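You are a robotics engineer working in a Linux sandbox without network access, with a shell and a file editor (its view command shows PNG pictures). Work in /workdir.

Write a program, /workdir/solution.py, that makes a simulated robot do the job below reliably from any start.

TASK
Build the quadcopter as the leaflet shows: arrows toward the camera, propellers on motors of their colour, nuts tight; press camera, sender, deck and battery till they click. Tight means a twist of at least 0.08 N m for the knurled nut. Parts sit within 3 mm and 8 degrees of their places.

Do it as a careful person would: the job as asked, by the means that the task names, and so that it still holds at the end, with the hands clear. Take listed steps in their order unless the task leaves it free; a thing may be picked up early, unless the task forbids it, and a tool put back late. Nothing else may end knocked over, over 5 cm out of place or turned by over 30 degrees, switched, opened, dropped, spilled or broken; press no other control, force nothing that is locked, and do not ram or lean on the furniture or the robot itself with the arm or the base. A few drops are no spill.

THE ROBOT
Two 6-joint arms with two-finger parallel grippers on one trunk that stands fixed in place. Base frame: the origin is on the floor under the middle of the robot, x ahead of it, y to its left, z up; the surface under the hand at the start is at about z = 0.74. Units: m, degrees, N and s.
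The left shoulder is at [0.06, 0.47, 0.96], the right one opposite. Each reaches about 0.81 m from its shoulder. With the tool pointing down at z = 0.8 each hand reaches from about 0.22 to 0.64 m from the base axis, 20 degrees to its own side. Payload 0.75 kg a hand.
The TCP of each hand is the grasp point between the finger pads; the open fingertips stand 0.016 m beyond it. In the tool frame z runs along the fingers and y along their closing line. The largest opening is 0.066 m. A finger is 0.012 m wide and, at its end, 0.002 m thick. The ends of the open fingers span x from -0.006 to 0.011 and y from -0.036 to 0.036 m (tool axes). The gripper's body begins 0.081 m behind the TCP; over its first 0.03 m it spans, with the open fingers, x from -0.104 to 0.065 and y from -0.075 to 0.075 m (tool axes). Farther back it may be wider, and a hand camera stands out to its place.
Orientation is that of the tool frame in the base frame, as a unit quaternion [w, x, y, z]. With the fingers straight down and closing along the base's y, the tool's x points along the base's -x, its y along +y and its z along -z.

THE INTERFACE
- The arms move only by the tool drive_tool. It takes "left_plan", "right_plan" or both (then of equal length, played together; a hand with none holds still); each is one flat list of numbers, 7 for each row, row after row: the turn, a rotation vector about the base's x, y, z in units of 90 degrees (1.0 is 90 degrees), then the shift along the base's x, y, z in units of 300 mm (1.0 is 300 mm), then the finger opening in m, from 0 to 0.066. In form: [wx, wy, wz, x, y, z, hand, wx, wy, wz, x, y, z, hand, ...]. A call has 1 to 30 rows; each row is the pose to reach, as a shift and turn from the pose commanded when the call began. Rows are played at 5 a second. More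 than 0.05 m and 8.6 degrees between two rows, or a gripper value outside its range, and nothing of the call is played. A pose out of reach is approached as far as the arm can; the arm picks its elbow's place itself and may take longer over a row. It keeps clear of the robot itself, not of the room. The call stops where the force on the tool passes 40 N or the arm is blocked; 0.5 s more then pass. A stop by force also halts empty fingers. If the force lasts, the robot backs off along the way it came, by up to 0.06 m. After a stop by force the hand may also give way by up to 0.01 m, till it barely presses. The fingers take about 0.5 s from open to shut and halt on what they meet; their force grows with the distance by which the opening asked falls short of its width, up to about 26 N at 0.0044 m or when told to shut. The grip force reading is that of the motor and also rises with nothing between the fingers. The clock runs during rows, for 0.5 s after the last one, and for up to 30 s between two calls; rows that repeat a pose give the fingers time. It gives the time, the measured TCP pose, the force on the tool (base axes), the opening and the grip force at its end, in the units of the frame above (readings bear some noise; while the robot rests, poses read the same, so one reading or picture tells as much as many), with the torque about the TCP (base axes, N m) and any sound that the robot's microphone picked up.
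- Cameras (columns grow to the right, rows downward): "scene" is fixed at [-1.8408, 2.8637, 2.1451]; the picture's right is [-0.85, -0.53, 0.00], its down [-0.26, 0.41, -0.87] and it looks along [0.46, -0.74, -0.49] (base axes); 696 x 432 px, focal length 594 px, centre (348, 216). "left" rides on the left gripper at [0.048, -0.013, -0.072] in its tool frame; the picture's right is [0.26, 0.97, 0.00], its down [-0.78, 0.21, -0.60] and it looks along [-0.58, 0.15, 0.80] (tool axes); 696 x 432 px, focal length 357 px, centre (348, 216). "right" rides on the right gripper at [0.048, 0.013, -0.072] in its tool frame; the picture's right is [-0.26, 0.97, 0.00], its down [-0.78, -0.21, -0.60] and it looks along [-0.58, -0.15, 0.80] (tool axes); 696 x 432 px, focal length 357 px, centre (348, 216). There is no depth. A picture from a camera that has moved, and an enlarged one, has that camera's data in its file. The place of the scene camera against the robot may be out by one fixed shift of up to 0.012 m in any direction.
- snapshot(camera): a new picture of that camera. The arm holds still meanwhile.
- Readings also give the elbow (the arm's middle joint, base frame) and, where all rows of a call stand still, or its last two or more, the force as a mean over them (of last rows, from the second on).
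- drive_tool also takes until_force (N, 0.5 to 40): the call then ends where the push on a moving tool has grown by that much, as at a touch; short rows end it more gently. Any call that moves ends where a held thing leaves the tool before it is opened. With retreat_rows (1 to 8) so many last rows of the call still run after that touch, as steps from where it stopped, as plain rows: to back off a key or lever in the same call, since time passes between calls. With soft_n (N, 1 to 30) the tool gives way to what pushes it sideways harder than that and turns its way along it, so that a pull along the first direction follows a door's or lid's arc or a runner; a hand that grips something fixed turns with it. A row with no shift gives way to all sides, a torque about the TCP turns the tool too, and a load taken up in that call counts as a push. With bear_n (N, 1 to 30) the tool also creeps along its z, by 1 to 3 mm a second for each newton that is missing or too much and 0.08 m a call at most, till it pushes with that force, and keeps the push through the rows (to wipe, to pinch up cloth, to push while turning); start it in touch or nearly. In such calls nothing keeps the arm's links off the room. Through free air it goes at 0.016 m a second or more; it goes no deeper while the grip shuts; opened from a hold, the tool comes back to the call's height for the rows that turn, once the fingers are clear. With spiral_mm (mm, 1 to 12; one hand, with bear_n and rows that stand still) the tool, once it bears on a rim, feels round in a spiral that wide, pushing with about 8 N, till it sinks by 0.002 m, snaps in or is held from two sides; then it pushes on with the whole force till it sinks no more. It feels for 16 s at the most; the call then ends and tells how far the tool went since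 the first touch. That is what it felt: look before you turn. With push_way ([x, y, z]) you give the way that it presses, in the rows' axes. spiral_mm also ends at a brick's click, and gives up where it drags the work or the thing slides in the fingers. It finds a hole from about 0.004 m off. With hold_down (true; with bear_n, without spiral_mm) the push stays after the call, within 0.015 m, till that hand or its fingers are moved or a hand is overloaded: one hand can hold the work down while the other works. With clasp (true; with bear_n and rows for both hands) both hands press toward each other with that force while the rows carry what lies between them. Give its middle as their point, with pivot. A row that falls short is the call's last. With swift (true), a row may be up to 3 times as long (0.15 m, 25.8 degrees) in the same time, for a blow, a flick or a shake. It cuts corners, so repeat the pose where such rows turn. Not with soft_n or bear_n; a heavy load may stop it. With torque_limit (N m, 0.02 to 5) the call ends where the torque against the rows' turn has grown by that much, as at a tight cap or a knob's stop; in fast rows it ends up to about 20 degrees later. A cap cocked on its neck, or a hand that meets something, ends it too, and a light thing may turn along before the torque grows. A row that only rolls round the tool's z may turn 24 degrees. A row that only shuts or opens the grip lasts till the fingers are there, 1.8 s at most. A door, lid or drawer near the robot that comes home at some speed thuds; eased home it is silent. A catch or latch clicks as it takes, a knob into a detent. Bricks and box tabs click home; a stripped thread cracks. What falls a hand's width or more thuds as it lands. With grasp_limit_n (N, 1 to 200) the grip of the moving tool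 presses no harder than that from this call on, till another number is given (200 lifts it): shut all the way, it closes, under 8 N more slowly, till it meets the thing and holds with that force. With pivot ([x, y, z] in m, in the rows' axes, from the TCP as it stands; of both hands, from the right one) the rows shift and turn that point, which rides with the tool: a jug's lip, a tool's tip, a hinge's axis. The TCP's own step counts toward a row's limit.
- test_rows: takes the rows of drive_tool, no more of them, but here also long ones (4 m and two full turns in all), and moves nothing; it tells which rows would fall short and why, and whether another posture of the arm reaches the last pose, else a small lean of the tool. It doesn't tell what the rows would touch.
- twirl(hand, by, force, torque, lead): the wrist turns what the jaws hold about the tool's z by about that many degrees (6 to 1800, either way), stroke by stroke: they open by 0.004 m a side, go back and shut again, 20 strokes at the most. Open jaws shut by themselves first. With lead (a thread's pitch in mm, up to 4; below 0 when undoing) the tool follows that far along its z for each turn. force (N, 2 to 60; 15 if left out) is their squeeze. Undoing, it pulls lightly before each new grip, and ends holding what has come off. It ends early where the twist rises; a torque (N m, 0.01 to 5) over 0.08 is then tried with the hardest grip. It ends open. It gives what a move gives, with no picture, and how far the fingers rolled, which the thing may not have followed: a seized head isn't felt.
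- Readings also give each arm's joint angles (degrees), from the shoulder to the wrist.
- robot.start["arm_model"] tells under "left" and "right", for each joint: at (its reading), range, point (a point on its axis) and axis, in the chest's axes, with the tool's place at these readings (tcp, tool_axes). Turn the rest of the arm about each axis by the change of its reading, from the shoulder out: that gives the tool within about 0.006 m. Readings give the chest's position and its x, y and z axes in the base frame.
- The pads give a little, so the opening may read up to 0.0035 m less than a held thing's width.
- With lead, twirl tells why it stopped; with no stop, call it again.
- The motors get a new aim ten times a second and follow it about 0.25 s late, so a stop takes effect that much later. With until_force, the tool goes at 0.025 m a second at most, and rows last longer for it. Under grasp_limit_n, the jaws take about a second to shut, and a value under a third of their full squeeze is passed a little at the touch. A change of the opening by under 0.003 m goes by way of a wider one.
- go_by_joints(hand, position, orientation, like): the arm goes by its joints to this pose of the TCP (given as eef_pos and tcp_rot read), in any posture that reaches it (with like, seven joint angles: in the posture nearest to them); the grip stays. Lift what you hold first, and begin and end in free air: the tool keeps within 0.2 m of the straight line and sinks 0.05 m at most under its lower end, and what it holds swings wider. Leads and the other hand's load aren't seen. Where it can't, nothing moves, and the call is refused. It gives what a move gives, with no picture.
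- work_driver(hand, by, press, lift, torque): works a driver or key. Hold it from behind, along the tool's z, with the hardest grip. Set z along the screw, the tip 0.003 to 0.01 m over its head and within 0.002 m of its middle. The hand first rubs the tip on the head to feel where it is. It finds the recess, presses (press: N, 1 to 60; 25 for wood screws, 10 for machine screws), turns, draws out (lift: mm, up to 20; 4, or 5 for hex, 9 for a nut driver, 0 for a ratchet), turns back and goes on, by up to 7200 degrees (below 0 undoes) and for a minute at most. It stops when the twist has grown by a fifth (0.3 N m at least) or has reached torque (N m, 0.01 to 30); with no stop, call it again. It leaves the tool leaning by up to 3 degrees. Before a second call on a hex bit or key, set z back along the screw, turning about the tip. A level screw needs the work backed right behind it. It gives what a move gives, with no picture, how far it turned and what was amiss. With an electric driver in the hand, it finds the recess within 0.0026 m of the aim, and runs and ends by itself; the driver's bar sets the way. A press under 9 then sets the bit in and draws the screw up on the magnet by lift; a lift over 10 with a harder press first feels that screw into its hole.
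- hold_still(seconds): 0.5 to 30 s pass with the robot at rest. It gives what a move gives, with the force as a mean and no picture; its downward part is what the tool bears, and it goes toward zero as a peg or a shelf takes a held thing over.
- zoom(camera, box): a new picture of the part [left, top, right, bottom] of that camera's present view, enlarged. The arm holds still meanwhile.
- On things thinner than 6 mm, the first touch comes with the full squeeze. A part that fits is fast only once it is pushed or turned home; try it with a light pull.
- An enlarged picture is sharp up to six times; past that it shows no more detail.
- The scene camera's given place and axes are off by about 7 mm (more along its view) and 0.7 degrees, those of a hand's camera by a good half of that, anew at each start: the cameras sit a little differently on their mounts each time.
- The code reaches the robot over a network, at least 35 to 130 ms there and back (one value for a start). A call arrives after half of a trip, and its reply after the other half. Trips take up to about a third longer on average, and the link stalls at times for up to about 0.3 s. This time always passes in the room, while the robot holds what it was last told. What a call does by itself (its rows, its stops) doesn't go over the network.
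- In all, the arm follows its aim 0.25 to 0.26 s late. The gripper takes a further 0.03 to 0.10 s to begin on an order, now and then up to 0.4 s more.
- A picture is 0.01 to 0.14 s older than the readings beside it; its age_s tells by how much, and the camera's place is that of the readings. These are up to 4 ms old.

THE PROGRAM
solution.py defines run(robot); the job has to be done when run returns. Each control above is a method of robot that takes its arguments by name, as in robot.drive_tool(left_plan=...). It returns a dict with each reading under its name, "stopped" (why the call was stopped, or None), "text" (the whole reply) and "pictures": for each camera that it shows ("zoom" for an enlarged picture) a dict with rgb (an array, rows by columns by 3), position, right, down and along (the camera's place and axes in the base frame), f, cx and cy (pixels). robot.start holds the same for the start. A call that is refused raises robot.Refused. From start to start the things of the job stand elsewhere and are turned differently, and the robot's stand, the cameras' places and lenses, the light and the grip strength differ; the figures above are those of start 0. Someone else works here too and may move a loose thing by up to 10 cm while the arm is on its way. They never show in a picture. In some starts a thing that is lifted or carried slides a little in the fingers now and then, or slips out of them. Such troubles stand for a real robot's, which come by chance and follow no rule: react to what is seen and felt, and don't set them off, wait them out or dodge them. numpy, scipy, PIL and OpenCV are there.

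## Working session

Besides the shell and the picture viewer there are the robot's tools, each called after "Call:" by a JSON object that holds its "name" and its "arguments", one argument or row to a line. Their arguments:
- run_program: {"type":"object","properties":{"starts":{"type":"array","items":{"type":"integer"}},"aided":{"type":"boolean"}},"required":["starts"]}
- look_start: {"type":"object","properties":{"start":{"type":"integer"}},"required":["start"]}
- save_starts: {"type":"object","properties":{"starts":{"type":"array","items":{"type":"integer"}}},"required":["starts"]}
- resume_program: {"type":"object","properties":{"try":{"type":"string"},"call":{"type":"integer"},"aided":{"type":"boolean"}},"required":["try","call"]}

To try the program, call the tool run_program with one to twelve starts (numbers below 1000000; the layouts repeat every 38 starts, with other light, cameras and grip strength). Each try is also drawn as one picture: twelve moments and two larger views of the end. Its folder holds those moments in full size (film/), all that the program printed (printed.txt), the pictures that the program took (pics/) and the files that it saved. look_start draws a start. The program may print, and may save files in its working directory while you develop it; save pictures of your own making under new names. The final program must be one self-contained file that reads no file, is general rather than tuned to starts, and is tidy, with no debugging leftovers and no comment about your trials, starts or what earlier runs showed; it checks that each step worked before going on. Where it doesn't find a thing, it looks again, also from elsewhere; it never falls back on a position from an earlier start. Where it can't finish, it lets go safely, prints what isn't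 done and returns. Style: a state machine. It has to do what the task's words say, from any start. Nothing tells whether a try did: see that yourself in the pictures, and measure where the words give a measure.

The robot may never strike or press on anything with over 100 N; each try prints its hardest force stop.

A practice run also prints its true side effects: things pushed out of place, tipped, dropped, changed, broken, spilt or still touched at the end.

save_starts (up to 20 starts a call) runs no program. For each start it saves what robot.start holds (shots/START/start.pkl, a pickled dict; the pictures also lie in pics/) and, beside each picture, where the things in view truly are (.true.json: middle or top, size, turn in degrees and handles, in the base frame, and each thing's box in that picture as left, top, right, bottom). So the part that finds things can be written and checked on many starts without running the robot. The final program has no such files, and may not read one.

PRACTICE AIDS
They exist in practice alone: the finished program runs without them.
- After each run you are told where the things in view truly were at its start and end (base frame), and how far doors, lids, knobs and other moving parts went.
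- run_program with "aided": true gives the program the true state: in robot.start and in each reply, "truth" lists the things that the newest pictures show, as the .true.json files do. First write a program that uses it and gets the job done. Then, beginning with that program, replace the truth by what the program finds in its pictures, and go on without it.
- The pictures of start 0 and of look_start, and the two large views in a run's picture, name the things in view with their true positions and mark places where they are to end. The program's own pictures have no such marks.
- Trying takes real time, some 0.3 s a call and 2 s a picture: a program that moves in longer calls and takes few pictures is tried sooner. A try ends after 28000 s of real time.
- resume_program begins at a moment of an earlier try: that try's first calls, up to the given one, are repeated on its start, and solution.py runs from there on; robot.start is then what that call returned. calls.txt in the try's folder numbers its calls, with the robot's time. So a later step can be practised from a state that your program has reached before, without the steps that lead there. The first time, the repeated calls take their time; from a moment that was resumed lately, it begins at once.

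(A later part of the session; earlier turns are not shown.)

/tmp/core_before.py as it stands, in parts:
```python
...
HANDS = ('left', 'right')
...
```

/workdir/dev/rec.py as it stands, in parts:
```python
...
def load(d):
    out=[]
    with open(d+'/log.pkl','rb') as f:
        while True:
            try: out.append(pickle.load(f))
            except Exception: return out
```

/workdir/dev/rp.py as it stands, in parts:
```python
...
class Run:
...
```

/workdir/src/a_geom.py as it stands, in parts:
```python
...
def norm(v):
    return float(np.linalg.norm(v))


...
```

View /tmp/m.png

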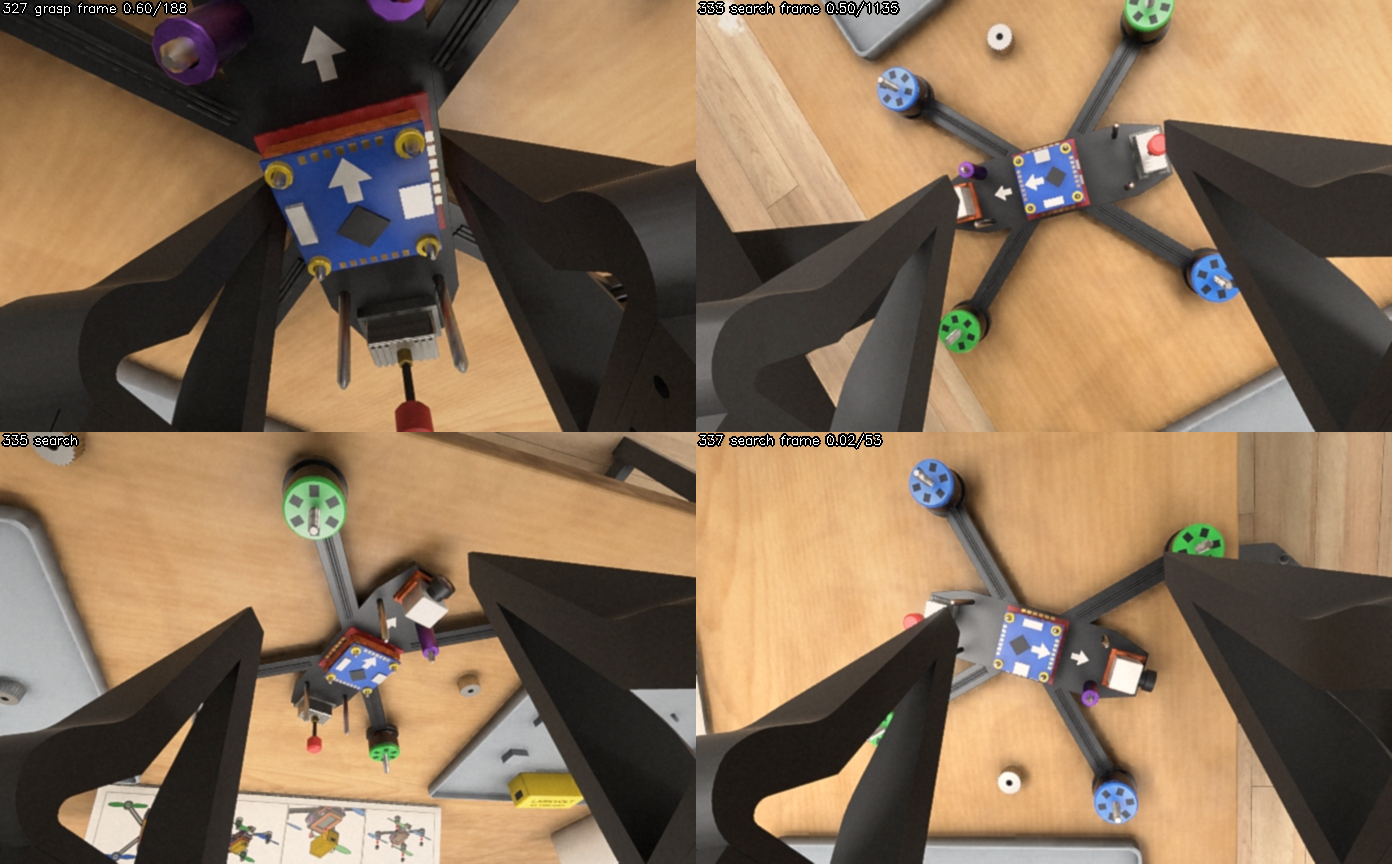

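```bash
cd /workdir/dev; cat sm.py; ls ../runs/040_start1034 | head -30; cat ../runs/040_start1034/printed.txt | head; grep -n "standoff" ../runs/040_start1034/out.txt | grep -v "^[0-9]*:  " | cut -c1-140 | head -20;  python - <<'EOF'
from rp import *
r=Run('040_start1034')
L=r.log
last={}
for i,e in enumerate(L):
    t=e['r'].get('truth') if isinstance(e.get('r'),dict) else None
    if not t: continue
    for x in t:
        if 'standoff' in x['name']:
            c=np.array(x['centre'])*1e3
            if x['name'] not in last or norm(last[x['name']]-c)>6: print(i,x['name'],c.round(),x.get('tilt')); last[x['name']]=c
EOF
```

```text
"""sm.py run_dir... [-v]: one line per move; without -v only the unusual ones"""
import sys,re,glob
v='-v' in sys.argv
for a in [x for x in sys.argv[1:] if x[0]!='-']:
  for d in sorted(glob.glob('/workdir/runs/'+a+('' if 'start' in a else '_*'))):
    L=open(d+'/out.txt').read().split('\n'); out=[]; cur=None; last=None
    def new(t,n):
        global cur
        cur=dict(t=t,n=n,ins=0,notes=[],last='',snap=''); out.append(cur)
    new('begin',0); n=0; t=0
    for l in L:
        m=re.match(r'#(\d+) (\w+) (\d+)s',l)
        if m:
            n=int(m[1]); t=m[3]; last=m[2]
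            if m[2] in('screw','check','finish'): new(m[2],n)
            elif m[2] in('search','drag','push') or m[2]=='survey' and n>10: cur['notes'].append(f'{m[2]}#{n}')
        elif l.startswith('MOVE'):
            m=re.match(r'MOVE (.*) (left|right) cost (\S+) tilt (\S+) (\S+) gaps (\S+) (\S+) .* (\w+)$',l)
            new(f'{m[1]} {m[2][0]} {m[8]} t{m[4]}/{m[5]} g{float(m[6]):.0f}/{float(m[7]):.0f}',n)
        elif 'MISFIT' in l: cur['ins']+=1; cur['last']=re.sub(r'\s+',' ',re.search(r'\[.*?\]',l)[0])
        elif l.startswith('   sounds'): cur['snap']=l.split('F')[0][9:].strip()
        elif l.startswith('   NOTE'): cur['last']+=l[7:]
        elif l.startswith('   ') and 'File' not in l or not l: pass
        else: cur['notes'].append(re.sub(r'the |where it was','',l[:80])+f'#{n}')
    print('==',d[14:],f'{n} calls {t}s moves {len(out)}')
    key=lambda c:(c['t'][:8],re.sub(r'[#\d.]+','',str(c['notes']))); prev=[]
    for c in out:
        prev.append(key(c))
        if c['notes'] and prev.count(key(c))>2: continue
        if v or c['notes'] or c['ins']>13: print(f" #{c['n']} {c['t']}",f"n{c['ins']}" if c['ins'] else '',c['last'],c['snap'],' | '.join(c['notes']))
calls.txt
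film
film.png
fits.pkl
img
log.pkl
out.txt
pics
printed.txt
solution.py
state0065.pkl
state0089.pkl
state0122.pkl
state0150.pkl
state0174.pkl
state0210.pkl
state0212.pkl
state0243.pkl
state0276.pkl
state0279.pkl
state0318.pkl
state0331.pkl
state0340.pkl
state0363.pkl
state0393.pkl
state0395.pkl
state0430.pkl
state0460.pkl
state0500.pkl
state0551.pkl
left 0 3196s cpu 174
231:MOVE standoff right cost 0.0 tilt 1 0 gaps 13.0 13.0 from [305.8 -16.8 742.6] to [356.6 -42.8 750.5] seat
271:MOVE standoff left cost 1.0 tilt 10 10 gaps 13.0 13.0 from [352.1 298.8 744.6] to [339.3 -73.3 750.5] seat
275:MOVE standoff left cost 1.0 tilt 10 10 gaps 13.0 13.0 from [427.4 293.8 752.6] to [339.3 -73.3 750.5] seat
348:MOVE standoff left cost 1.8 tilt 10 10 gaps 13.0 13.0 from [348.  301.2 743.7] to [367.9 -74.4 750.6] seat
387:MOVE standoff left cost 2.1 tilt 10 10 gaps 13.0 13.0 from [263.6 226.7 752.7] to [336.  -72.8 752.5] seat
391:MOVE standoff left cost 2.2 tilt 11 10 gaps 13.0 13.0 from [265.4 231.8 750.2] to [336.  -72.8 752.5] seat
0 purple standoff [277. 223. 754.] 0
0 purple standoff [361. 297. 758.] 0
1 purple standoff [277. 223. 754.] 0
1 purple standoff [361. 297. 758.] 0
2 purple standoff [277. 223. 754.] 0
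2 purple standoff [361. 297. 758.] 0
3 purple standoff [277. 223. 754.] 0
3 purple standoff [361. 297. 758.] 0
4 purple standoff [277. 223. 754.] 0
4 purple standoff [361. 297. 758.] 0
5 purple standoff [277. 223. 754.] 0
5 purple standoff [361. 297. 758.] 0
6 purple standoff [277. 223. 754.] 0
8 purple standoff [435. 293. 758.] 0
14 purple standoff [361. 297. 758.] 0
14 purple standoff [435. 293. 758.] 0
15 purple standoff [361. 297. 758.] 0
15 purple standoff [435. 293. 758.] 0
16 purple standoff [277. 223. 754.] 0
16 purple standoff [361. 297. 758.] 0
16 purple standoff [435. 293. 758.] 0
17 purple standoff [277. 223. 754.] 0
17 purple standoff [361. 297. 758.] 0
17 purple standoff [435. 293. 758.] 0
18 purple standoff [277. 223. 754.] 0
18 purple standoff [361. 297. 758.] 0
18 purple standoff [313. -19. 754.] 0
18 purple standoff [435. 293. 758.] 0
19 purple standoff [277. 223. 754.] 0
19 purple standoff [361. 297. 758.] 0
19 purple standoff [313. -19. 754.] 0
19 purple standoff [435. 293. 758.] 0
20 purple standoff [313. -19. 754.] 0
20 purple standoff [435. 293. 758.] 0
21 purple standoff [313. -19. 754.] 0
21 purple standoff [435. 293. 758.] 0
26 purple standoff [313. -19. 754.] 0
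47 purple standoff [361. 297. 758.] 0
47 purple standoff [313. -19. 754.] 0
48 purple standoff [361. 297. 758.] 0
48 purple standoff [313. -19. 754.] 0
49 purple standoff [361. 297. 758.] 0
49 purple standoff [313. -19. 754.] 0
49 purple standoff [435. 293. 758.] 0
50 purple standoff [361. 297. 758.] 0
50 purple standoff [313. -19. 754.] 0
50 purple standoff [435. 293. 758.] 0
51 purple standoff [313. -19. 754.] 0
61 purple standoff [277. 223. 754.] 0
61 purple standoff [361. 297. 758.] 0
61 purple standoff [313. -19. 754.] 0
61 purple standoff [435. 293. 758.] 0
62 purple standoff [277. 223. 754.] 0
62 purple standoff [361. 297. 758.] 0
62 purple standoff [313. -19. 754.] 0
62 purple standoff [435. 293. 758.] 0
63 purple standoff [277. 223. 754.] 0
63 purple standoff [361. 297. 758.] 0
63 purple standoff [313. -19. 754.] 0
63 purple standoff [435. 293. 758.] 0
64 purple standoff [277. 223. 754.] 0
64 purple standoff [361. 297. 758.] 0
64 purple standoff [313. -19. 754.] 0
64 purple standoff [435. 293. 758.] 0
65 purple standoff [277. 223. 754.] 0
65 purple standoff [361. 297. 758.] 0
65 purple standoff [313. -19. 754.] 0
65 purple standoff [435. 293. 758.] 0
66 purple standoff [277. 223. 754.] 0
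66 purple standoff [361. 297. 758.] 0
66 purple standoff [313. -19. 754.] 0
66 purple standoff [435. 293. 758.] 0
78 purple standoff [313. -19. 754.] 0
187 purple standoff [361. 298. 758.] 0
187 purple standoff [313. -19. 754.] 0
188 purple standoff [361. 298. 758.] 0
188 purple standoff [313. -19. 754.] 0
244 purple standoff [361. 298. 758.] 0
244 purple standoff [313. -19. 754.] 0
244 purple standoff [435. 293. 758.] 0
245 purple standoff [361. 298. 758.] 0
245 purple standoff [313. -19. 754.] 0
245 purple standoff [435. 293. 758.] 0
246 purple standoff [313. -19. 754.] 0
255 purple standoff [312. -18. 778.] 1
256 purple standoff [277. 223. 754.] 0
256 purple standoff [312. -18. 778.] 1
257 purple standoff [277. 223. 754.] 0
257 purple standoff [363. -47. 815.] 0
259 purple standoff [361. -46. 801.] 0
265 purple standoff [360. -44. 795.] 1
267 purple standoff [360. -45. 777.] 1
269 purple standoff [360. -45. 765.] 1
278 purple standoff [361. 298. 758.] 0
278 purple standoff [359. -45. 765.] 0
278 purple standoff [435. 293. 758.] 0
279 purple standoff [361. 298. 758.] 0
279 purple standoff [359. -45. 765.] 0
279 purple standoff [435. 293. 758.] 0
280 purple standoff [359. -45. 765.] 0
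280 purple standoff [435. 293. 758.] 0
281 purple standoff [359. -45. 765.] 0
281 purple standoff [435. 293. 758.] 0
282 purple standoff [359. -45. 765.] 0
282 purple standoff [435. 293. 758.] 0
283 purple standoff [359. -45. 765.] 0
283 purple standoff [435. 293. 758.] 0
284 purple standoff [359. -45. 765.] 0
284 purple standoff [435. 293. 758.] 0
285 purple standoff [359. -45. 765.] 0
285 purple standoff [435. 293. 758.] 0
286 purple standoff [359. -45. 765.] 0
286 purple standoff [435. 293. 758.] 0
287 purple standoff [359. -45. 765.] 0
287 purple standoff [435. 293. 758.] 0
288 purple standoff [359. -45. 765.] 0
288 purple standoff [435. 293. 758.] 0
289 purple standoff [359. -45. 765.] 0
289 purple standoff [435. 293. 758.] 0
290 purple standoff [359. -45. 765.] 0
290 purple standoff [435. 293. 758.] 0
291 purple standoff [359. -45. 765.] 0
291 purple standoff [435. 293. 758.] 0
292 purple standoff [359. -45. 765.] 0
292 purple standoff [435. 293. 758.] 0
293 purple standoff [359. -45. 765.] 0
293 purple standoff [435. 293. 758.] 0
294 purple standoff [359. -45. 765.] 0
294 purple standoff [435. 295. 758.] 1
295 purple standoff [359. -45. 765.] 0
295 purple standoff [435. 294. 779.] 1
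296 purple standoff [359. -45. 765.] 0
296 purple standoff [435. 294. 780.] 1
297 purple standoff [359. -45. 765.] 0
297 purple standoff [337. -75. 813.] 1
298 purple standoff [359. -45. 765.] 0
298 purple standoff [337. -76. 813.] 1
299 purple standoff [359. -45. 765.] 0
299 purple standoff [341. -75. 803.] 0
300 purple standoff [359. -45. 765.] 0
300 purple standoff [341. -75. 803.] 0
301 purple standoff [359. -45. 765.] 0
301 purple standoff [343. -73. 800.] 1
302 purple standoff [359. -45. 765.] 0
302 purple standoff [343. -73. 800.] 1
303 purple standoff [359. -45. 765.] 0
303 purple standoff [343. -73. 799.] 1
304 purple standoff [359. -45. 765.] 0
304 purple standoff [343. -73. 799.] 1
305 purple standoff [359. -45. 765.] 0
305 purple standoff [342. -74. 797.] 1
306 purple standoff [359. -45. 765.] 0
306 purple standoff [342. -74. 797.] 1
307 purple standoff [359. -44. 765.] 0
307 purple standoff [342. -73. 794.] 1
308 purple standoff [359. -44. 765.] 0
308 purple standoff [342. -73. 794.] 1
309 purple standoff [359. -44. 765.] 0
309 purple standoff [342. -73. 776.] 1
310 purple standoff [359. -44. 765.] 0
310 purple standoff [342. -73. 776.] 1
311 purple standoff [359. -44. 765.] 0
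311 purple standoff [342. -73. 765.] 1
312 purple standoff [359. -44. 765.] 0
312 purple standoff [342. -73. 765.] 1
313 purple standoff [359. -44. 765.] 0
313 purple standoff [343. -74. 765.] 1
314 purple standoff [359. -44. 765.] 0
314 purple standoff [343. -74. 765.] 0
315 purple standoff [359. -44. 765.] 0
315 purple standoff [343. -74. 765.] 0
316 purple standoff [359. -44. 765.] 0
316 purple standoff [343. -74. 765.] 0
317 purple standoff [359. -44. 765.] 0
317 purple standoff [343. -74. 765.] 0
318 purple standoff [359. -44. 765.] 0
318 purple standoff [343. -74. 765.] 0
319 purple standoff [359. -44. 765.] 0
319 purple standoff [343. -74. 765.] 0
320 purple standoff [359. -44. 765.] 0
320 purple standoff [343. -74. 765.] 0
321 purple standoff [359. -44. 765.] 0
321 purple standoff [343. -74. 765.] 0
322 purple standoff [359. -44. 765.] 0
322 purple standoff [343. -74. 765.] 0
323 purple standoff [359. -44. 765.] 0
323 purple standoff [343. -74. 765.] 0
324 purple standoff [359. -44. 765.] 0
324 purple standoff [343. -74. 765.] 0
325 purple standoff [358. -45. 765.] 0
325 purple standoff [342. -75. 765.] 0
326 purple standoff [357. -47. 782.] 0
326 purple standoff [341. -77. 782.] 0
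327 purple standoff [357. -47. 782.] 0
327 purple standoff [341. -77. 782.] 0
328 purple standoff [348. -59. 765.] 0
328 purple standoff [180.   3.  60.] 1
329 purple standoff [348. -59. 765.] 0
329 purple standoff [180.   3.  60.] 0
330 purple standoff [348. -59. 765.] 0
330 purple standoff [180.   3.  60.] 0
331 purple standoff [348. -59. 765.] 0
331 purple standoff [180.   3.  60.] 0
332 purple standoff [348. -59. 765.] 0
332 purple standoff [180.   3.  60.] 0
333 purple standoff [348. -59. 765.] 0
333 purple standoff [180.   3.  60.] 0
334 purple standoff [348. -59. 765.] 0
334 purple standoff [180.   3.  60.] 0
335 purple standoff [348. -59. 765.] 0
335 purple standoff [180.   3.  60.] 0
336 purple standoff [348. -59. 765.] 0
336 purple standoff [180.   3.  60.] 0
337 purple standoff [348. -59. 765.] 0
337 purple standoff [180.   3.  60.] 0
338 purple standoff [348. -59. 765.] 0
338 purple standoff [180.   3.  60.] 0
339 purple standoff [361. 298. 758.] 0
339 purple standoff [348. -59. 765.] 0
339 purple standoff [180.   3.  60.] 0
340 purple standoff [361. 298. 758.] 0
340 purple standoff [348. -59. 765.] 0
340 purple standoff [180.   3.  60.] 0
341 purple standoff [348. -59. 765.] 0
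341 purple standoff [180.   3.  60.] 0
342 purple standoff [348. -59. 765.] 0
342 purple standoff [180.   3.  60.] 0
343 purple standoff [348. -59. 765.] 0
343 purple standoff [180.   3.  60.] 0
344 purple standoff [348. -59. 765.] 0
344 purple standoff [180.   3.  60.] 0
345 purple standoff [348. -59. 765.] 0
345 purple standoff [180.   3.  60.] 0
346 purple standoff [348. -59. 765.] 0
346 purple standoff [180.   3.  60.] 0
347 purple standoff [348. -59. 765.] 0
347 purple standoff [180.   3.  60.] 0
348 purple standoff [349. -59. 765.] 0
348 purple standoff [180.   3.  60.] 0
349 purple standoff [348. -60. 784.] 0
349 purple standoff [180.   3.  60.] 0
350 purple standoff [348. -60. 784.] 0
350 purple standoff [180.   3.  60.] 0
351 purple standoff [ 336. -169.  787.] 0
351 purple standoff [180.   3.  60.] 0
352 purple standoff [ 336. -169.  787.] 0
352 purple standoff [180.   3.  60.] 0
353 purple standoff [ 335. -170.  780.] 1
353 purple standoff [180.   3.  60.] 0
354 purple standoff [ 335. -170.  774.] 1
354 purple standoff [180.   3.  60.] 0
355 purple standoff [ 336. -169.  769.] 1
355 purple standoff [180.   3.  60.] 0
356 purple standoff [ 336. -169.  765.] 0
356 purple standoff [180.   3.  60.] 0
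357 purple standoff [ 337. -168.  765.] 0
357 purple standoff [180.   3.  60.] 0
358 purple standoff [ 337. -168.  765.] 0
358 purple standoff [180.   3.  60.] 0
359 purple standoff [ 337. -168.  765.] 0
359 purple standoff [180.   3.  60.] 0
360 purple standoff [ 337. -168.  765.] 0
360 purple standoff [180.   3.  60.] 0
361 purple standoff [ 337. -168.  765.] 0
361 purple standoff [180.   3.  60.] 0
362 purple standoff [ 337. -168.  765.] 0
362 purple standoff [180.   3.  60.] 0
363 purple standoff [ 337. -168.  765.] 0
363 purple standoff [180.   3.  60.] 0
364 purple standoff [ 337. -168.  765.] 0
364 purple standoff [180.   3.  60.] 0
365 purple standoff [277. 223. 754.] 0
365 purple standoff [361. 298. 758.] 0
366 purple standoff [277. 223. 754.] 0
366 purple standoff [361. 298. 758.] 0
367 purple standoff [277. 223. 754.] 0
367 purple standoff [361. 298. 758.] 0
368 purple standoff [277. 223. 754.] 0
368 purple standoff [361. 298. 758.] 0
369 purple standoff [277. 223. 754.] 0
369 purple standoff [361. 298. 758.] 0
372 purple standoff [362. 296. 779.] 2
374 purple standoff [367. -78. 809.] 1
375 purple standoff [ 337. -168.  765.] 0
376 purple standoff [371. -80. 800.] 0
376 purple standoff [ 337. -168.  765.] 0
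377 purple standoff [371. -80. 800.] 0
377 purple standoff [ 337. -168.  765.] 0
378 purple standoff [371. -79. 800.] 1
378 purple standoff [ 337. -168.  765.] 0
379 purple standoff [371. -79. 800.] 1
379 purple standoff [ 337. -168.  765.] 0
380 purple standoff [371. -74. 786.] 2
380 purple standoff [ 337. -167.  765.] 0
381 purple standoff [371. -74. 786.] 2
381 purple standoff [ 337. -167.  765.] 0
382 purple standoff [371. -75. 768.] 2
382 purple standoff [ 337. -167.  765.] 0
383 purple standoff [371. -75. 768.] 2
394 purple standoff [277. 223. 754.] 0
394 purple standoff [371. -74. 765.] 0
394 purple standoff [ 337. -167.  765.] 0
395 purple standoff [277. 223. 754.] 0
395 purple standoff [371. -74. 765.] 0
395 purple standoff [ 337. -167.  765.] 0
396 purple standoff [277. 223. 754.] 0
405 purple standoff [278. 222. 776.] 0
407 purple standoff [338. -73. 815.] 1
408 purple standoff [371. -74. 765.] 0
409 purple standoff [337. -75. 805.] 0
409 purple standoff [371. -74. 765.] 0
410 purple standoff [337. -75. 804.] 0
410 purple standoff [371. -74. 765.] 0
< truncated lines 381-1127 >
... standoff [415. -38. 765.] 0
864 purple standoff [414. -71. 765.] 0
864 purple standoff [323. -37. 765.] 0
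865 purple standoff [415. -38. 765.] 0
865 purple standoff [414. -71. 765.] 0
865 purple standoff [323. -37. 765.] 0
866 purple standoff [415. -38. 765.] 0
866 purple standoff [414. -71. 765.] 0
866 purple standoff [323. -37. 765.] 0
867 purple standoff [415. -38. 765.] 0
867 purple standoff [414. -71. 765.] 0
867 purple standoff [323. -37. 765.] 0
868 purple standoff [415. -38. 765.] 0
868 purple standoff [414. -71. 765.] 0
868 purple standoff [323. -37. 765.] 0
869 purple standoff [415. -38. 765.] 0
869 purple standoff [414. -71. 765.] 0
869 purple standoff [323. -37. 765.] 0
870 purple standoff [415. -38. 765.] 0
870 purple standoff [414. -71. 765.] 0
870 purple standoff [323. -37. 765.] 0
871 purple standoff [415. -38. 765.] 0
871 purple standoff [414. -71. 765.] 0
871 purple standoff [323. -37. 765.] 0
872 purple standoff [415. -38. 765.] 0
872 purple standoff [414. -71. 765.] 0
872 purple standoff [323. -37. 765.] 0
873 purple standoff [415. -38. 765.] 0
873 purple standoff [414. -71. 765.] 0
873 purple standoff [323. -37. 765.] 0
874 purple standoff [415. -38. 765.] 0
874 purple standoff [414. -71. 765.] 0
874 purple standoff [323. -37. 765.] 0
875 purple standoff [415. -38. 765.] 0
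875 purple standoff [414. -71. 765.] 0
875 purple standoff [323. -37. 765.] 0
876 purple standoff [415. -38. 765.] 0
876 purple standoff [414. -71. 765.] 0
876 purple standoff [323. -37. 765.] 0
877 purple standoff [415. -38. 765.] 0
877 purple standoff [414. -71. 765.] 0
877 purple standoff [323. -37. 765.] 0
878 purple standoff [415. -38. 765.] 0
878 purple standoff [414. -71. 765.] 0
878 purple standoff [323. -37. 765.] 0
879 purple standoff [415. -38. 765.] 0
879 purple standoff [414. -71. 765.] 0
879 purple standoff [323. -37. 765.] 0
880 purple standoff [415. -38. 765.] 0
880 purple standoff [414. -71. 765.] 0
880 purple standoff [323. -37. 765.] 0
881 purple standoff [415. -38. 765.] 0
881 purple standoff [414. -71. 765.] 0
881 purple standoff [323. -37. 765.] 0
882 purple standoff [415. -38. 765.] 0
882 purple standoff [414. -71. 765.] 0
882 purple standoff [323. -37. 765.] 0
883 purple standoff [414. -39. 765.] 0
883 purple standoff [413. -73. 765.] 0
883 purple standoff [322. -37. 765.] 0
884 purple standoff [414. -39. 765.] 0
884 purple standoff [413. -73. 765.] 0
884 purple standoff [322. -37. 765.] 0
885 purple standoff [414. -39. 765.] 0
885 purple standoff [413. -73. 765.] 0
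885 purple standoff [322. -37. 765.] 0
886 purple standoff [414. -39. 765.] 0
886 purple standoff [413. -73. 765.] 0
886 purple standoff [322. -37. 765.] 0
887 purple standoff [414. -39. 765.] 0
887 purple standoff [413. -73. 765.] 0
887 purple standoff [322. -37. 765.] 0
888 purple standoff [414. -39. 765.] 0
888 purple standoff [413. -73. 765.] 0
888 purple standoff [322. -37. 765.] 0
889 purple standoff [414. -39. 765.] 0
889 purple standoff [413. -73. 765.] 0
889 purple standoff [322. -37. 765.] 0
890 purple standoff [414. -39. 765.] 0
890 purple standoff [413. -73. 765.] 0
890 purple standoff [322. -37. 765.] 0
891 purple standoff [414. -39. 765.] 0
891 purple standoff [413. -73. 765.] 0
891 purple standoff [322. -37. 765.] 0
892 purple standoff [414. -39. 765.] 0
892 purple standoff [413. -73. 765.] 0
892 purple standoff [322. -37. 765.] 0
893 purple standoff [414. -39. 765.] 0
893 purple standoff [413. -73. 765.] 0
893 purple standoff [322. -37. 765.] 0
894 purple standoff [414. -39. 765.] 0
894 purple standoff [413. -73. 765.] 0
894 purple standoff [322. -37. 765.] 0
895 purple standoff [414. -39. 765.] 0
895 purple standoff [413. -73. 765.] 0
895 purple standoff [322. -37. 765.] 0
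896 purple standoff [414. -39. 765.] 0
896 purple standoff [413. -73. 765.] 0
896 purple standoff [322. -37. 765.] 0
897 purple standoff [414. -39. 765.] 0
897 purple standoff [413. -73. 765.] 0
897 purple standoff [322. -37. 765.] 0
898 purple standoff [414. -39. 765.] 0
898 purple standoff [413. -73. 765.] 0
898 purple standoff [322. -37. 765.] 0
899 purple standoff [414. -39. 765.] 0
899 purple standoff [413. -73. 765.] 0
899 purple standoff [322. -37. 765.] 0
900 purple standoff [414. -39. 765.] 0
900 purple standoff [413. -73. 765.] 0
900 purple standoff [322. -37. 765.] 0
901 purple standoff [414. -39. 765.] 0
901 purple standoff [413. -73. 765.] 0
901 purple standoff [322. -37. 765.] 0
902 purple standoff [414. -39. 765.] 0
902 purple standoff [413. -73. 765.] 0
902 purple standoff [322. -37. 765.] 0
903 purple standoff [414. -39. 765.] 0
903 purple standoff [413. -73. 765.] 0
903 purple standoff [322. -37. 765.] 0
904 purple standoff [413. -40. 765.] 0
904 purple standoff [412. -74. 765.] 0
904 purple standoff [322. -37. 765.] 0
905 purple standoff [413. -40. 765.] 0
905 purple standoff [412. -74. 765.] 0
905 purple standoff [322. -37. 765.] 0
906 purple standoff [413. -40. 765.] 0
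906 purple standoff [412. -74. 765.] 0
906 purple standoff [322. -37. 765.] 0
907 purple standoff [413. -40. 765.] 0
907 purple standoff [412. -74. 765.] 0
907 purple standoff [322. -37. 765.] 0
908 purple standoff [413. -40. 765.] 0
908 purple standoff [412. -74. 765.] 0
908 purple standoff [322. -37. 765.] 0
909 purple standoff [413. -40. 765.] 0
909 purple standoff [412. -74. 765.] 0
909 purple standoff [321. -37. 765.] 0
910 purple standoff [413. -40. 765.] 0
910 purple standoff [412. -74. 765.] 0
910 purple standoff [321. -37. 765.] 0
911 purple standoff [413. -40. 765.] 0
911 purple standoff [412. -74. 765.] 0
911 purple standoff [321. -37. 765.] 0
912 purple standoff [413. -40. 765.] 0
912 purple standoff [412. -74. 765.] 0
912 purple standoff [321. -37. 765.] 0
913 purple standoff [413. -40. 765.] 0
913 purple standoff [412. -74. 765.] 0
913 purple standoff [321. -37. 765.] 0
914 purple standoff [413. -41. 765.] 0
914 purple standoff [412. -75. 765.] 0
914 purple standoff [322. -38. 765.] 0
915 purple standoff [413. -42. 765.] 0
915 purple standoff [411. -76. 765.] 0
915 purple standoff [321. -38. 765.] 0
916 purple standoff [413. -42. 765.] 0
916 purple standoff [411. -76. 765.] 0
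916 purple standoff [321. -38. 765.] 0
917 purple standoff [413. -42. 765.] 0
917 purple standoff [411. -76. 765.] 0
917 purple standoff [321. -38. 765.] 0
918 purple standoff [413. -42. 765.] 0
918 purple standoff [411. -76. 765.] 0
918 purple standoff [321. -38. 765.] 0
919 purple standoff [413. -42. 765.] 0
919 purple standoff [411. -76. 765.] 0
919 purple standoff [321. -38. 765.] 0
920 purple standoff [413. -42. 765.] 0
920 purple standoff [411. -76. 765.] 0
920 purple standoff [321. -38. 765.] 0
921 purple standoff [413. -42. 765.] 0
921 purple standoff [411. -76. 765.] 0
921 purple standoff [321. -38. 765.] 0
922 purple standoff [413. -43. 765.] 0
922 purple standoff [411. -77. 766.] 0
922 purple standoff [321. -38. 765.] 0
923 purple standoff [412. -43. 765.] 0
923 purple standoff [411. -77. 765.] 0
923 purple standoff [321. -38. 765.] 0
924 purple standoff [412. -43. 765.] 0
924 purple standoff [411. -77. 765.] 0
924 purple standoff [321. -38. 765.] 0
925 purple standoff [412. -43. 765.] 0
925 purple standoff [411. -77. 765.] 0
925 purple standoff [321. -38. 765.] 0
926 purple standoff [412. -42. 765.] 0
926 purple standoff [411. -76. 765.] 0
926 purple standoff [321. -38. 765.] 0
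927 purple standoff [412. -42. 765.] 0
927 purple standoff [411. -76. 765.] 0
927 purple standoff [321. -38. 765.] 0
928 purple standoff [412. -43. 765.] 2
928 purple standoff [411. -77. 765.] 0
928 purple standoff [321. -38. 765.] 0
929 purple standoff [412. -43. 765.] 2
929 purple standoff [411. -77. 765.] 0
929 purple standoff [321. -38. 765.] 0
930 purple standoff [412. -43. 765.] 2
930 purple standoff [411. -77. 765.] 0
930 purple standoff [321. -38. 765.] 0
931 purple standoff [412. -43. 765.] 2
931 purple standoff [411. -77. 765.] 0
931 purple standoff [321. -38. 765.] 0
932 purple standoff [412. -43. 765.] 2
932 purple standoff [411. -77. 765.] 0
932 purple standoff [321. -38. 765.] 0
933 purple standoff [412. -43. 765.] 1
933 purple standoff [411. -77. 765.] 0
933 purple standoff [321. -38. 765.] 0
934 purple standoff [412. -42. 765.] 0
934 purple standoff [411. -76. 765.] 0
934 purple standoff [321. -38. 765.] 0
935 purple standoff [412. -42. 765.] 0
935 purple standoff [411. -76. 765.] 0
935 purple standoff [321. -38. 765.] 0
936 purple standoff [412. -42. 765.] 0
936 purple standoff [411. -76. 765.] 0
936 purple standoff [321. -38. 765.] 0
937 purple standoff [412. -42. 765.] 0
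937 purple standoff [411. -76. 765.] 0
937 purple standoff [321. -38. 765.] 0
938 purple standoff [412. -42. 765.] 0
938 purple standoff [411. -76. 765.] 0
938 purple standoff [321. -38. 765.] 0
939 purple standoff [412. -42. 765.] 0
939 purple standoff [411. -76. 765.] 0
939 purple standoff [321. -38. 765.] 0
940 purple standoff [412. -42. 765.] 0
940 purple standoff [411. -76. 765.] 0
940 purple standoff [321. -37. 765.] 0
941 purple standoff [412. -42. 765.] 0
941 purple standoff [410. -76. 765.] 0
941 purple standoff [320. -37. 765.] 0
942 purple standoff [412. -41. 765.] 0
942 purple standoff [411. -75. 765.] 0
942 purple standoff [321. -37. 765.] 0
943 purple standoff [412. -41. 765.] 0
943 purple standoff [411. -75. 765.] 0
943 purple standoff [321. -37. 765.] 0
944 purple standoff [412. -41. 765.] 0
944 purple standoff [411. -75. 765.] 0
944 purple standoff [321. -37. 765.] 0
945 purple standoff [412. -42. 765.] 0
945 purple standoff [410. -76. 765.] 0
945 purple standoff [320. -37. 765.] 0
946 purple standoff [412. -42. 765.] 0
946 purple standoff [410. -76. 765.] 0
946 purple standoff [320. -37. 765.] 0
947 purple standoff [412. -42. 765.] 0
947 purple standoff [410. -76. 765.] 0
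947 purple standoff [320. -37. 765.] 0
948 purple standoff [412. -42. 765.] 0
948 purple standoff [410. -76. 765.] 0
948 purple standoff [320. -37. 765.] 0
949 purple standoff [412. -42. 765.] 0
949 purple standoff [410. -76. 765.] 0
949 purple standoff [320. -37. 765.] 0
950 purple standoff [412. -42. 765.] 0
950 purple standoff [410. -76. 765.] 0
950 purple standoff [320. -37. 765.] 0
951 purple standoff [412. -42. 765.] 0
951 purple standoff [410. -76. 765.] 0
951 purple standoff [320. -37. 765.] 0
952 purple standoff [412. -42. 765.] 0
952 purple standoff [410. -76. 765.] 0
952 purple standoff [320. -37. 765.] 0
953 purple standoff [412. -42. 765.] 0
953 purple standoff [410. -76. 765.] 0
953 purple standoff [320. -37. 765.] 0
954 purple standoff [412. -42. 765.] 0
954 purple standoff [410. -76. 765.] 0
954 purple standoff [320. -37. 765.] 0
955 purple standoff [412. -42. 765.] 0
955 purple standoff [410. -76. 765.] 0
955 purple standoff [320. -37. 765.] 0
956 purple standoff [412. -42. 765.] 0
956 purple standoff [410. -76. 765.] 0
956 purple standoff [320. -37. 765.] 0
957 purple standoff [412. -42. 765.] 0
957 purple standoff [410. -76. 765.] 0
957 purple standoff [320. -37. 765.] 0
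958 purple standoff [412. -42. 765.] 0
958 purple standoff [410. -76. 765.] 0
958 purple standoff [320. -37. 765.] 0
959 purple standoff [412. -42. 765.] 0
959 purple standoff [410. -76. 765.] 0
959 purple standoff [320. -37. 765.] 0
960 purple standoff [412. -42. 765.] 0
960 purple standoff [410. -76. 765.] 0
960 purple standoff [320. -37. 765.] 0
961 purple standoff [412. -42. 765.] 0
961 purple standoff [410. -76. 765.] 0
961 purple standoff [320. -37. 765.] 0
962 purple standoff [412. -42. 765.] 0
962 purple standoff [410. -76. 765.] 0
962 purple standoff [320. -37. 765.] 0
963 purple standoff [412. -42. 765.] 0
963 purple standoff [410. -76. 765.] 0
963 purple standoff [320. -37. 765.] 0
964 purple standoff [412. -42. 765.] 0
964 purple standoff [410. -76. 765.] 0
964 purple standoff [320. -37. 765.] 0
965 purple standoff [412. -42. 765.] 0
965 purple standoff [410. -76. 765.] 0
965 purple standoff [320. -37. 765.] 0
966 purple standoff [412. -42. 765.] 0
966 purple standoff [410. -76. 765.] 0
966 purple standoff [320. -37. 765.] 0
967 purple standoff [412. -42. 765.] 0
967 purple standoff [410. -76. 765.] 0
967 purple standoff [320. -37. 765.] 0
968 purple standoff [412. -42. 765.] 0
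968 purple standoff [410. -76. 765.] 0
968 purple standoff [320. -37. 765.] 0
969 purple standoff [412. -42. 765.] 0
969 purple standoff [410. -76. 765.] 0
969 purple standoff [320. -37. 765.] 0
970 purple standoff [412. -42. 765.] 0
970 purple standoff [410. -76. 765.] 0
970 purple standoff [320. -37. 765.] 0
971 purple standoff [412. -42. 765.] 0
971 purple standoff [410. -76. 765.] 0
971 purple standoff [320. -37. 765.] 0
972 purple standoff [412. -42. 765.] 0
972 purple standoff [410. -76. 765.] 0
972 purple standoff [320. -37. 765.] 0
973 purple standoff [412. -42. 765.] 0
973 purple standoff [410. -76. 765.] 0
973 purple standoff [320. -37. 765.] 0
974 purple standoff [412. -42. 765.] 0
974 purple standoff [410. -76. 765.] 0
974 purple standoff [320. -37. 765.] 0
975 purple standoff [412. -42. 765.] 0
975 purple standoff [410. -76. 765.] 0
975 purple standoff [320. -39. 765.] 0
976 purple standoff [412. -42. 765.] 0
976 purple standoff [410. -76. 765.] 0
976 purple standoff [320. -39. 765.] 0
977 purple standoff [411. -42. 765.] 0
977 purple standoff [410. -76. 765.] 0
977 purple standoff [320. -39. 765.] 0
978 purple standoff [411. -42. 765.] 0
978 purple standoff [410. -76. 765.] 0
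978 purple standoff [320. -39. 765.] 0
979 purple standoff [411. -42. 765.] 0
979 purple standoff [410. -76. 765.] 0
979 purple standoff [320. -39. 765.] 0
980 purple standoff [411. -42. 765.] 0
980 purple standoff [410. -76. 765.] 0
980 purple standoff [320. -39. 765.] 0
981 purple standoff [411. -42. 765.] 0
981 purple standoff [410. -76. 765.] 0
981 purple standoff [320. -39. 765.] 0
982 purple standoff [411. -42. 765.] 0
982 purple standoff [410. -76. 765.] 0
982 purple standoff [320. -39. 765.] 0
983 purple standoff [411. -42. 765.] 0
983 purple standoff [410. -76. 765.] 0
983 purple standoff [320. -39. 765.] 0
984 purple standoff [411. -42. 765.] 0
1091 purple standoff [408. -73. 765.] 0
1091 purple standoff [319. -33. 765.] 0
1092 purple standoff [411. -39. 765.] 0
1092 purple standoff [408. -73. 765.] 0
1092 purple standoff [319. -33. 765.] 0
1093 purple standoff [411. -39. 765.] 0
1093 purple standoff [408. -73. 765.] 0
1093 purple standoff [319. -33. 765.] 0
1094 purple standoff [411. -39. 765.] 0
1094 purple standoff [408. -73. 765.] 0
1094 purple standoff [319. -33. 765.] 0
1095 purple standoff [411. -39. 765.] 0
1095 purple standoff [408. -73. 765.] 0
1095 purple standoff [319. -33. 765.] 0
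1096 purple standoff [411. -39. 765.] 0
1096 purple standoff [408. -73. 765.] 0
1096 purple standoff [319. -33. 765.] 0
1097 purple standoff [411. -39. 765.] 0
1097 purple standoff [408. -73. 765.] 0
1097 purple standoff [319. -33. 765.] 0
1098 purple standoff [411. -39. 765.] 0
1098 purple standoff [408. -73. 765.] 0
1098 purple standoff [319. -33. 765.] 0
```

```bash
cd /workdir/dev; python - <<'EOF' 2>&1 | cut -c1-260 | head -40
from rp import *
for d,ns in (('040_start1034',(325,326,328,329)),('040_start1063',range(255,262))):
    L=Run(d).log
    for n in ns:
        e=L[n]; r=e['r']; h='right' if 'right_plan' in e.get('a',e.get('kw',{})) else 'left'
        if 'left_width' not in r: continue
        fr=[x for x in r.get('truth',[]) if 'frame' in x['name']]
        print(n,round(r['time'],1),[(round(r[h+'_width']*1e3,1),r[h+'_grasp_force']) for h in HANDS],r.get('stopped'),[l for l in r['text'].split('\n') if 'sound' in l.lower()],[(np.round(np.array(x['centre'])*1e3).tolist(),x.get('tilt')) for x in fr])
EOF
cd ../runs; echo; grep -c "^MOVE frame" */out.txt | awk -F: '{s+=$2} END {print "frame moves",s}'; grep -c "^MOVE" */out.txt | awk -F: '{s+=$2} END {print "all moves",s}'; grep -h "slipped out" */out.txt */printed.txt | sed 's/.*the \(.*\) slipped.*/\1/' | sort | uniq -c | head -20; grep -l "frame slipped" */out.txt */printed.txt | head
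```

```text
325 352.5 [(65.9, 0.1), (47.6, 32.9)] None [] [([390.0, -83.0, 763.0], 0)]
326 353.4 [(65.9, 0.0), (47.6, 33.0)] None [] [([389.0, -84.0, 780.0], 0)]
328 356.3 [(65.9, 0.0), (0.0, 26.1)] stopped in row 10 (right hand): the held thing left the tool; the commanded pose is now the measured one [] [([387.0, -90.0, 763.0], 0)]
329 357.4 [(65.9, 0.2), (8.0, 0.0)] None [] [([387.0, -90.0, 763.0], 0)]
255 337.0 [(65.9, 0.0), (42.9, 32.6)] None [] [([389.0, -39.0, 763.0], 0)]
256 337.8 [(65.9, 0.0), (42.9, 32.6)] None [] [([389.0, -39.0, 763.0], 0)]
257 339.6 [(65.9, 0.0), (55.8, 0.0)] None [] [([389.0, -39.0, 763.0], 0)]
258 341.0 [(65.9, 0.0), (55.8, 0.0)] None [] [([389.0, -39.0, 763.0], 0)]
259 342.0 [(65.9, 0.1), (65.8, 0.0)] None [] [([389.0, -39.0, 763.0], 0)]
261 343.3 [(65.9, 0.0), (65.8, 0.0)] None [] [([389.0, -39.0, 763.0], 0)]

frame moves 198
all moves 2478
      1 battery
      1 blue propeller
      3 deck
      4 flight board
      5 frame
      2 nut
      1 power board
      2 spacer
021_start7/out.txt
024_start40/out.txt
025_start57/out.txt
025_start69/out.txt
040_start1034/out.txt
```

```bash
cd /workdir/dev; python - <<'EOF' 2>&1 | cut -c1-230 | head -50
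from rp import *
for d in ('021_start7','024_start40','025_start57','025_start69','040_start1034','040_start1063'):
    L=load('/workdir/runs/'+d); print(d)
    if d.endswith('1063'):
        N=[n for n in range(200,258) if any(46<L[n]['r'].get(h+'_width',0)*1e3<49 for h in HANDS)][-1:]; N=[n+1 for n in N]
    else: N=[n for n,e in enumerate(L) if 'left the tool' in str(e['r'].get('stopped'))]
    for N0 in N:
      for n in range(N0-2,N0+2):
        e=L[n]; r=e['r']
        if 'left_width' not in r: continue
        h=max(HANDS,key=lambda h:r[h+'_grasp_force'])
        if r[h+'_grasp_force']<5: continue
        kw=next(v for v in e.values() if isinstance(v,dict) and v is not r); pl=np.reshape(kw.get(h+'_plan',[0]*7),(-1,7))
        fr=[x for x in r.get('truth',[]) if 'frame' in x['name']]
        print('  ',n,h,'rows',len(pl),'turn',round(norm(pl[-1,:3])*90),'shift',(pl[-1,3:6]*300).round(),'w',round(r[h+'_width']*1e3,1),'tcp',np.round(np.array(r[h+'_eef_pos'])*1e3),str(r.get('stopped'))[:18],[(np.round(np.array(x['centre'])*1e3).tolist(),x.get('turn',x.get('yaw')),x.get('tilt')) for x in fr])
EOF
cat ../src/e_arm.py | sed -n 1,125p
```

```text
021_start7
   104 right rows 2 turn 0 shift [ 1.  1. 26.] w 47.5 tcp [446. -62. 780.] None [([442.0, -64.0, 781.0], 80.0, 0)]
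   106 right rows 15 turn 21 shift [-111.   36.  -23.] w 0.0 tcp [380. -32. 833.] stopped in row 11  [([370.0, -37.0, 763.0], 96.0, 0)]
   188 left rows 2 turn 2 shift [ 5. -4. 38.] w 36.7 tcp [452. 171. 791.] None [([369.0, -36.0, 763.0], 96.0, 0)]
   190 left rows 24 turn 174 shift [ -86. -199.   -4.] w 0.0 tcp [443. 108. 832.] stopped in row 9 ( [([369.0, -36.0, 763.0], 96.0, 0)]
024_start40
   85 right rows 10 turn 48 shift [-72. -64.  -4.] w 0.0 tcp [482. -97. 786.] stopped in row 1 ( [([476.0, -95.0, 763.0], -90.0, 0)]
025_start57
   85 right rows 2 turn 0 shift [-0. -1. 24.] w 47.8 tcp [485. -65. 778.] None [([483.0, -64.0, 780.0], -68.0, 1)]
   87 right rows 13 turn 23 shift [-131.   19.  -26.] w 0.0 tcp [458. -50. 810.] stopped in row 6 ( [([467.0, -58.0, 763.0], -72.0, 0)]
025_start69
040_start1034
   326 right rows 2 turn 2 shift [ 3.  6. 40.] w 47.6 tcp [391. -84. 776.] None [([389.0, -84.0, 780.0], -120.0, 0)]
   328 right rows 19 turn 119 shift [-44. -40. -18.] w 0.0 tcp [378. -95. 803.] stopped in row 10  [([387.0, -90.0, 763.0], -109.0, 0)]
040_start1063
   248 right rows 1 turn 0 shift [0. 0. 0.] w 47.7 tcp [366. -49. 761.] None [([370.0, -48.0, 764.0], 90.0, 0)]
   249 right rows 4 turn 1 shift [ 2.  2. 41.] w 47.7 tcp [365. -49. 785.] None [([369.0, -49.0, 787.0], 90.0, 0)]
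   251 right rows 12 turn 80 shift [ 32.  12. -23.] w 42.9 tcp [404. -32. 793.] None [([389.0, -39.0, 763.0], 38.0, 0)]
# ---------------------------------------------------------------------------- one arm

COMPLIANCE = np.array([0.12, 0.141, 0.107, 0.7, 0.45, 0.7])


class Trouble(Exception):
    """Something didn't go as planned."""


class Arm:
    """Drives one arm by its joints, against their sag, friction and zero offsets."""

    weight = 0.0

    def __init__(self, robot, hand):
        self.robot, self.hand = robot, hand
        self.offsets, self.mount, self.gain = np.zeros(6), nominal_mount(hand), np.ones(3)
        self.bias = np.zeros(6)
        self.opening, self.sounds, self.aim_known = OPEN, '', False
        self.read(robot.start)
        self.aim = self.q.copy()

    def read(self, reply):
        hand = self.hand
        q = np.array(reply[hand + '_joint angles'])[[0, 1, 3, 4, 5, 6]] * JOINT_SIGN[hand]
        place = forward(hand, q)[:3, 3]
        J = jacobian(hand, q, place)[3:]
        miss = 1e3 * np.array(reply[hand + '_eef_pos']) - place
        self.q = q + J.T @ np.linalg.solve(J @ J.T + 12 * np.eye(3), miss)
        self.width = 1e3 * reply[hand + '_width']
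        self.force = np.array(reply[hand + '_contact_force'])
        self.torque = np.array(reply[hand + '_wrist_torque'])
        self.stopped = reply['stopped'] or ''
        self.sounds += str(reply.get('heard') or '')

    @property
    def tool(self):
        return forward(self.hand, self.q + self.offsets)

    @property
    def pressed(self):
        """Whether there is more force than the load's weight and the joints' friction, which shows most sideways."""
        return norm((self.force + self.weight * UP) * [0.6, 0.6, 1]) > 10

    def joints_for(self, T):
        return inverse(self.hand, T) - self.offsets

    def reaches(self, T, bend=24.0):
        """Whether a pose, or each of a stack, is within reach with room to spare."""
        q = self.joints_for(T)
        return ((q > JOINT_LOW) & (q < JOINT_HIGH)).all(-1) & (q[..., 2] > bend)

    def aim_for(self, q, step):
        """The aim that brings the joints to q by this step."""
        sag, band = slack(self.hand, q)
        return q - sag - self.bias + band * np.clip(step / [0.1, 0.15, 0.4, 0.2, 0.2, 0.4], -1, 1)

    def play(self, aims, openings=None, **options):
        """Plays joint aims as rows; False if the call was stopped."""
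        openings = [self.opening] * len(aims) if openings is None else openings
        for first in range(0, len(aims), 30):
            start, rows = forward(self.hand, self.aim), []
            for aim, opening in list(zip(aims, openings))[first:first + 30]:
                step = difference(forward(self.hand, aim), start)
                rows += [*step[:3] / 90, *step[3:] / 300, min(opening, OPEN) / 1e3]
                self.aim, self.opening = aim, opening
            self.read(self.robot.drive_tool(**{self.hand + '_plan': [float(v) for v in rows]},
                                            **options))
            if self.stopped:
                self.aim, self.aim_known = self.aim_for(self.q, np.zeros(6)), False
                return False
        return True

    def steps(self, a, b, least=1):
        """Aims from a to b, each within one row's reach of the last."""
        for count in itertools.count(least):
            aims = np.linspace(a, b, count + 1)
            poses = [forward(self.hand, aim) for aim in aims]
            gaps = np.array([difference(*pair) for pair in zip(poses, poses[1:])]).reshape(-1, 2, 3)
            if (np.linalg.norm(gaps, axis=2) < [8.2, 47]).all() and np.abs(b - a).max() < 20 * count:
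                return list(aims[1:])

    def follow(self, poses, pace=40.0, opening=None, free=True):
        """Goes through tool poses at pace mm a row. A free move also teaches the joints' bias."""
        aims, last = [self.aim], self.q
        for q in self.joints_for(np.array(poses)):
            if not (np.abs(q) < 174).all():
                raise Trouble('a pose is out of reach')
            shift = norm(forward(self.hand, q)[:3, 3] - forward(self.hand, last)[:3, 3])
            aims += self.steps(aims[-1], self.aim_for(q, q - last), 1 + int(shift / pace))
            last = q
        if not self.play(aims[1:], None if opening is None else [opening] * len(aims)):
            raise Trouble(self.stopped)
        if norm(poses[-1][:3, 3] - self.tool[:3, 3]) > 9 and self.pressed:
            raise Trouble('something is in the way of the hand')
        if free and self.force[2] < 6:
            self.bias = self.bias + (0.3 if shift < 30 else 0.1) * np.clip(self.q - last, -0.6, 0.6)

    def line(self, T, pace=40.0, **options):
        """Goes straight to a pose, more slowly near the shoulder, where the arm is stiff."""
        pace *= min(1, norm((T[:3, 3] - SHOULDER[self.hand])[:2]) / 420) ** 2
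        start = self.tool
        way = difference(T, start)
        count = 1 + int(norm(way[3:]) / 25)
        self.follow([nudged(start, way * (k + 1) / count) for k in range(count)], pace, **options)

    def settle(self, T, pace=8.0, **options):
        """Goes straight to a pose and corrects what is left."""
        for _ in range(3):
            self.line(T, pace, **options)
            if self.force[2] > 7.5 or not 0.9 < norm(difference(T, self.tool)[3:]) < 8:
                break

    def roll(self, angle, opening, **options):
        """Sets the fingers, then turns the last joint to an angle. The others are eased lest they creep."""
        if opening != self.opening:
            eased = np.r_[self.aim_for(self.q, np.zeros(6))[:5], self.aim[5]]
            self.play([eased, eased], [self.opening, opening])
        aims = np.linspace(self.aim, [*self.aim[:5], angle], 2 + int(abs(angle - self.aim[5]) / 23))
        self.play(list(aims[1:]), **options)

    def twist(self):
        """The torque against a rising last joint."""
        return -self.torque @ self.tool[:3, 2]
```

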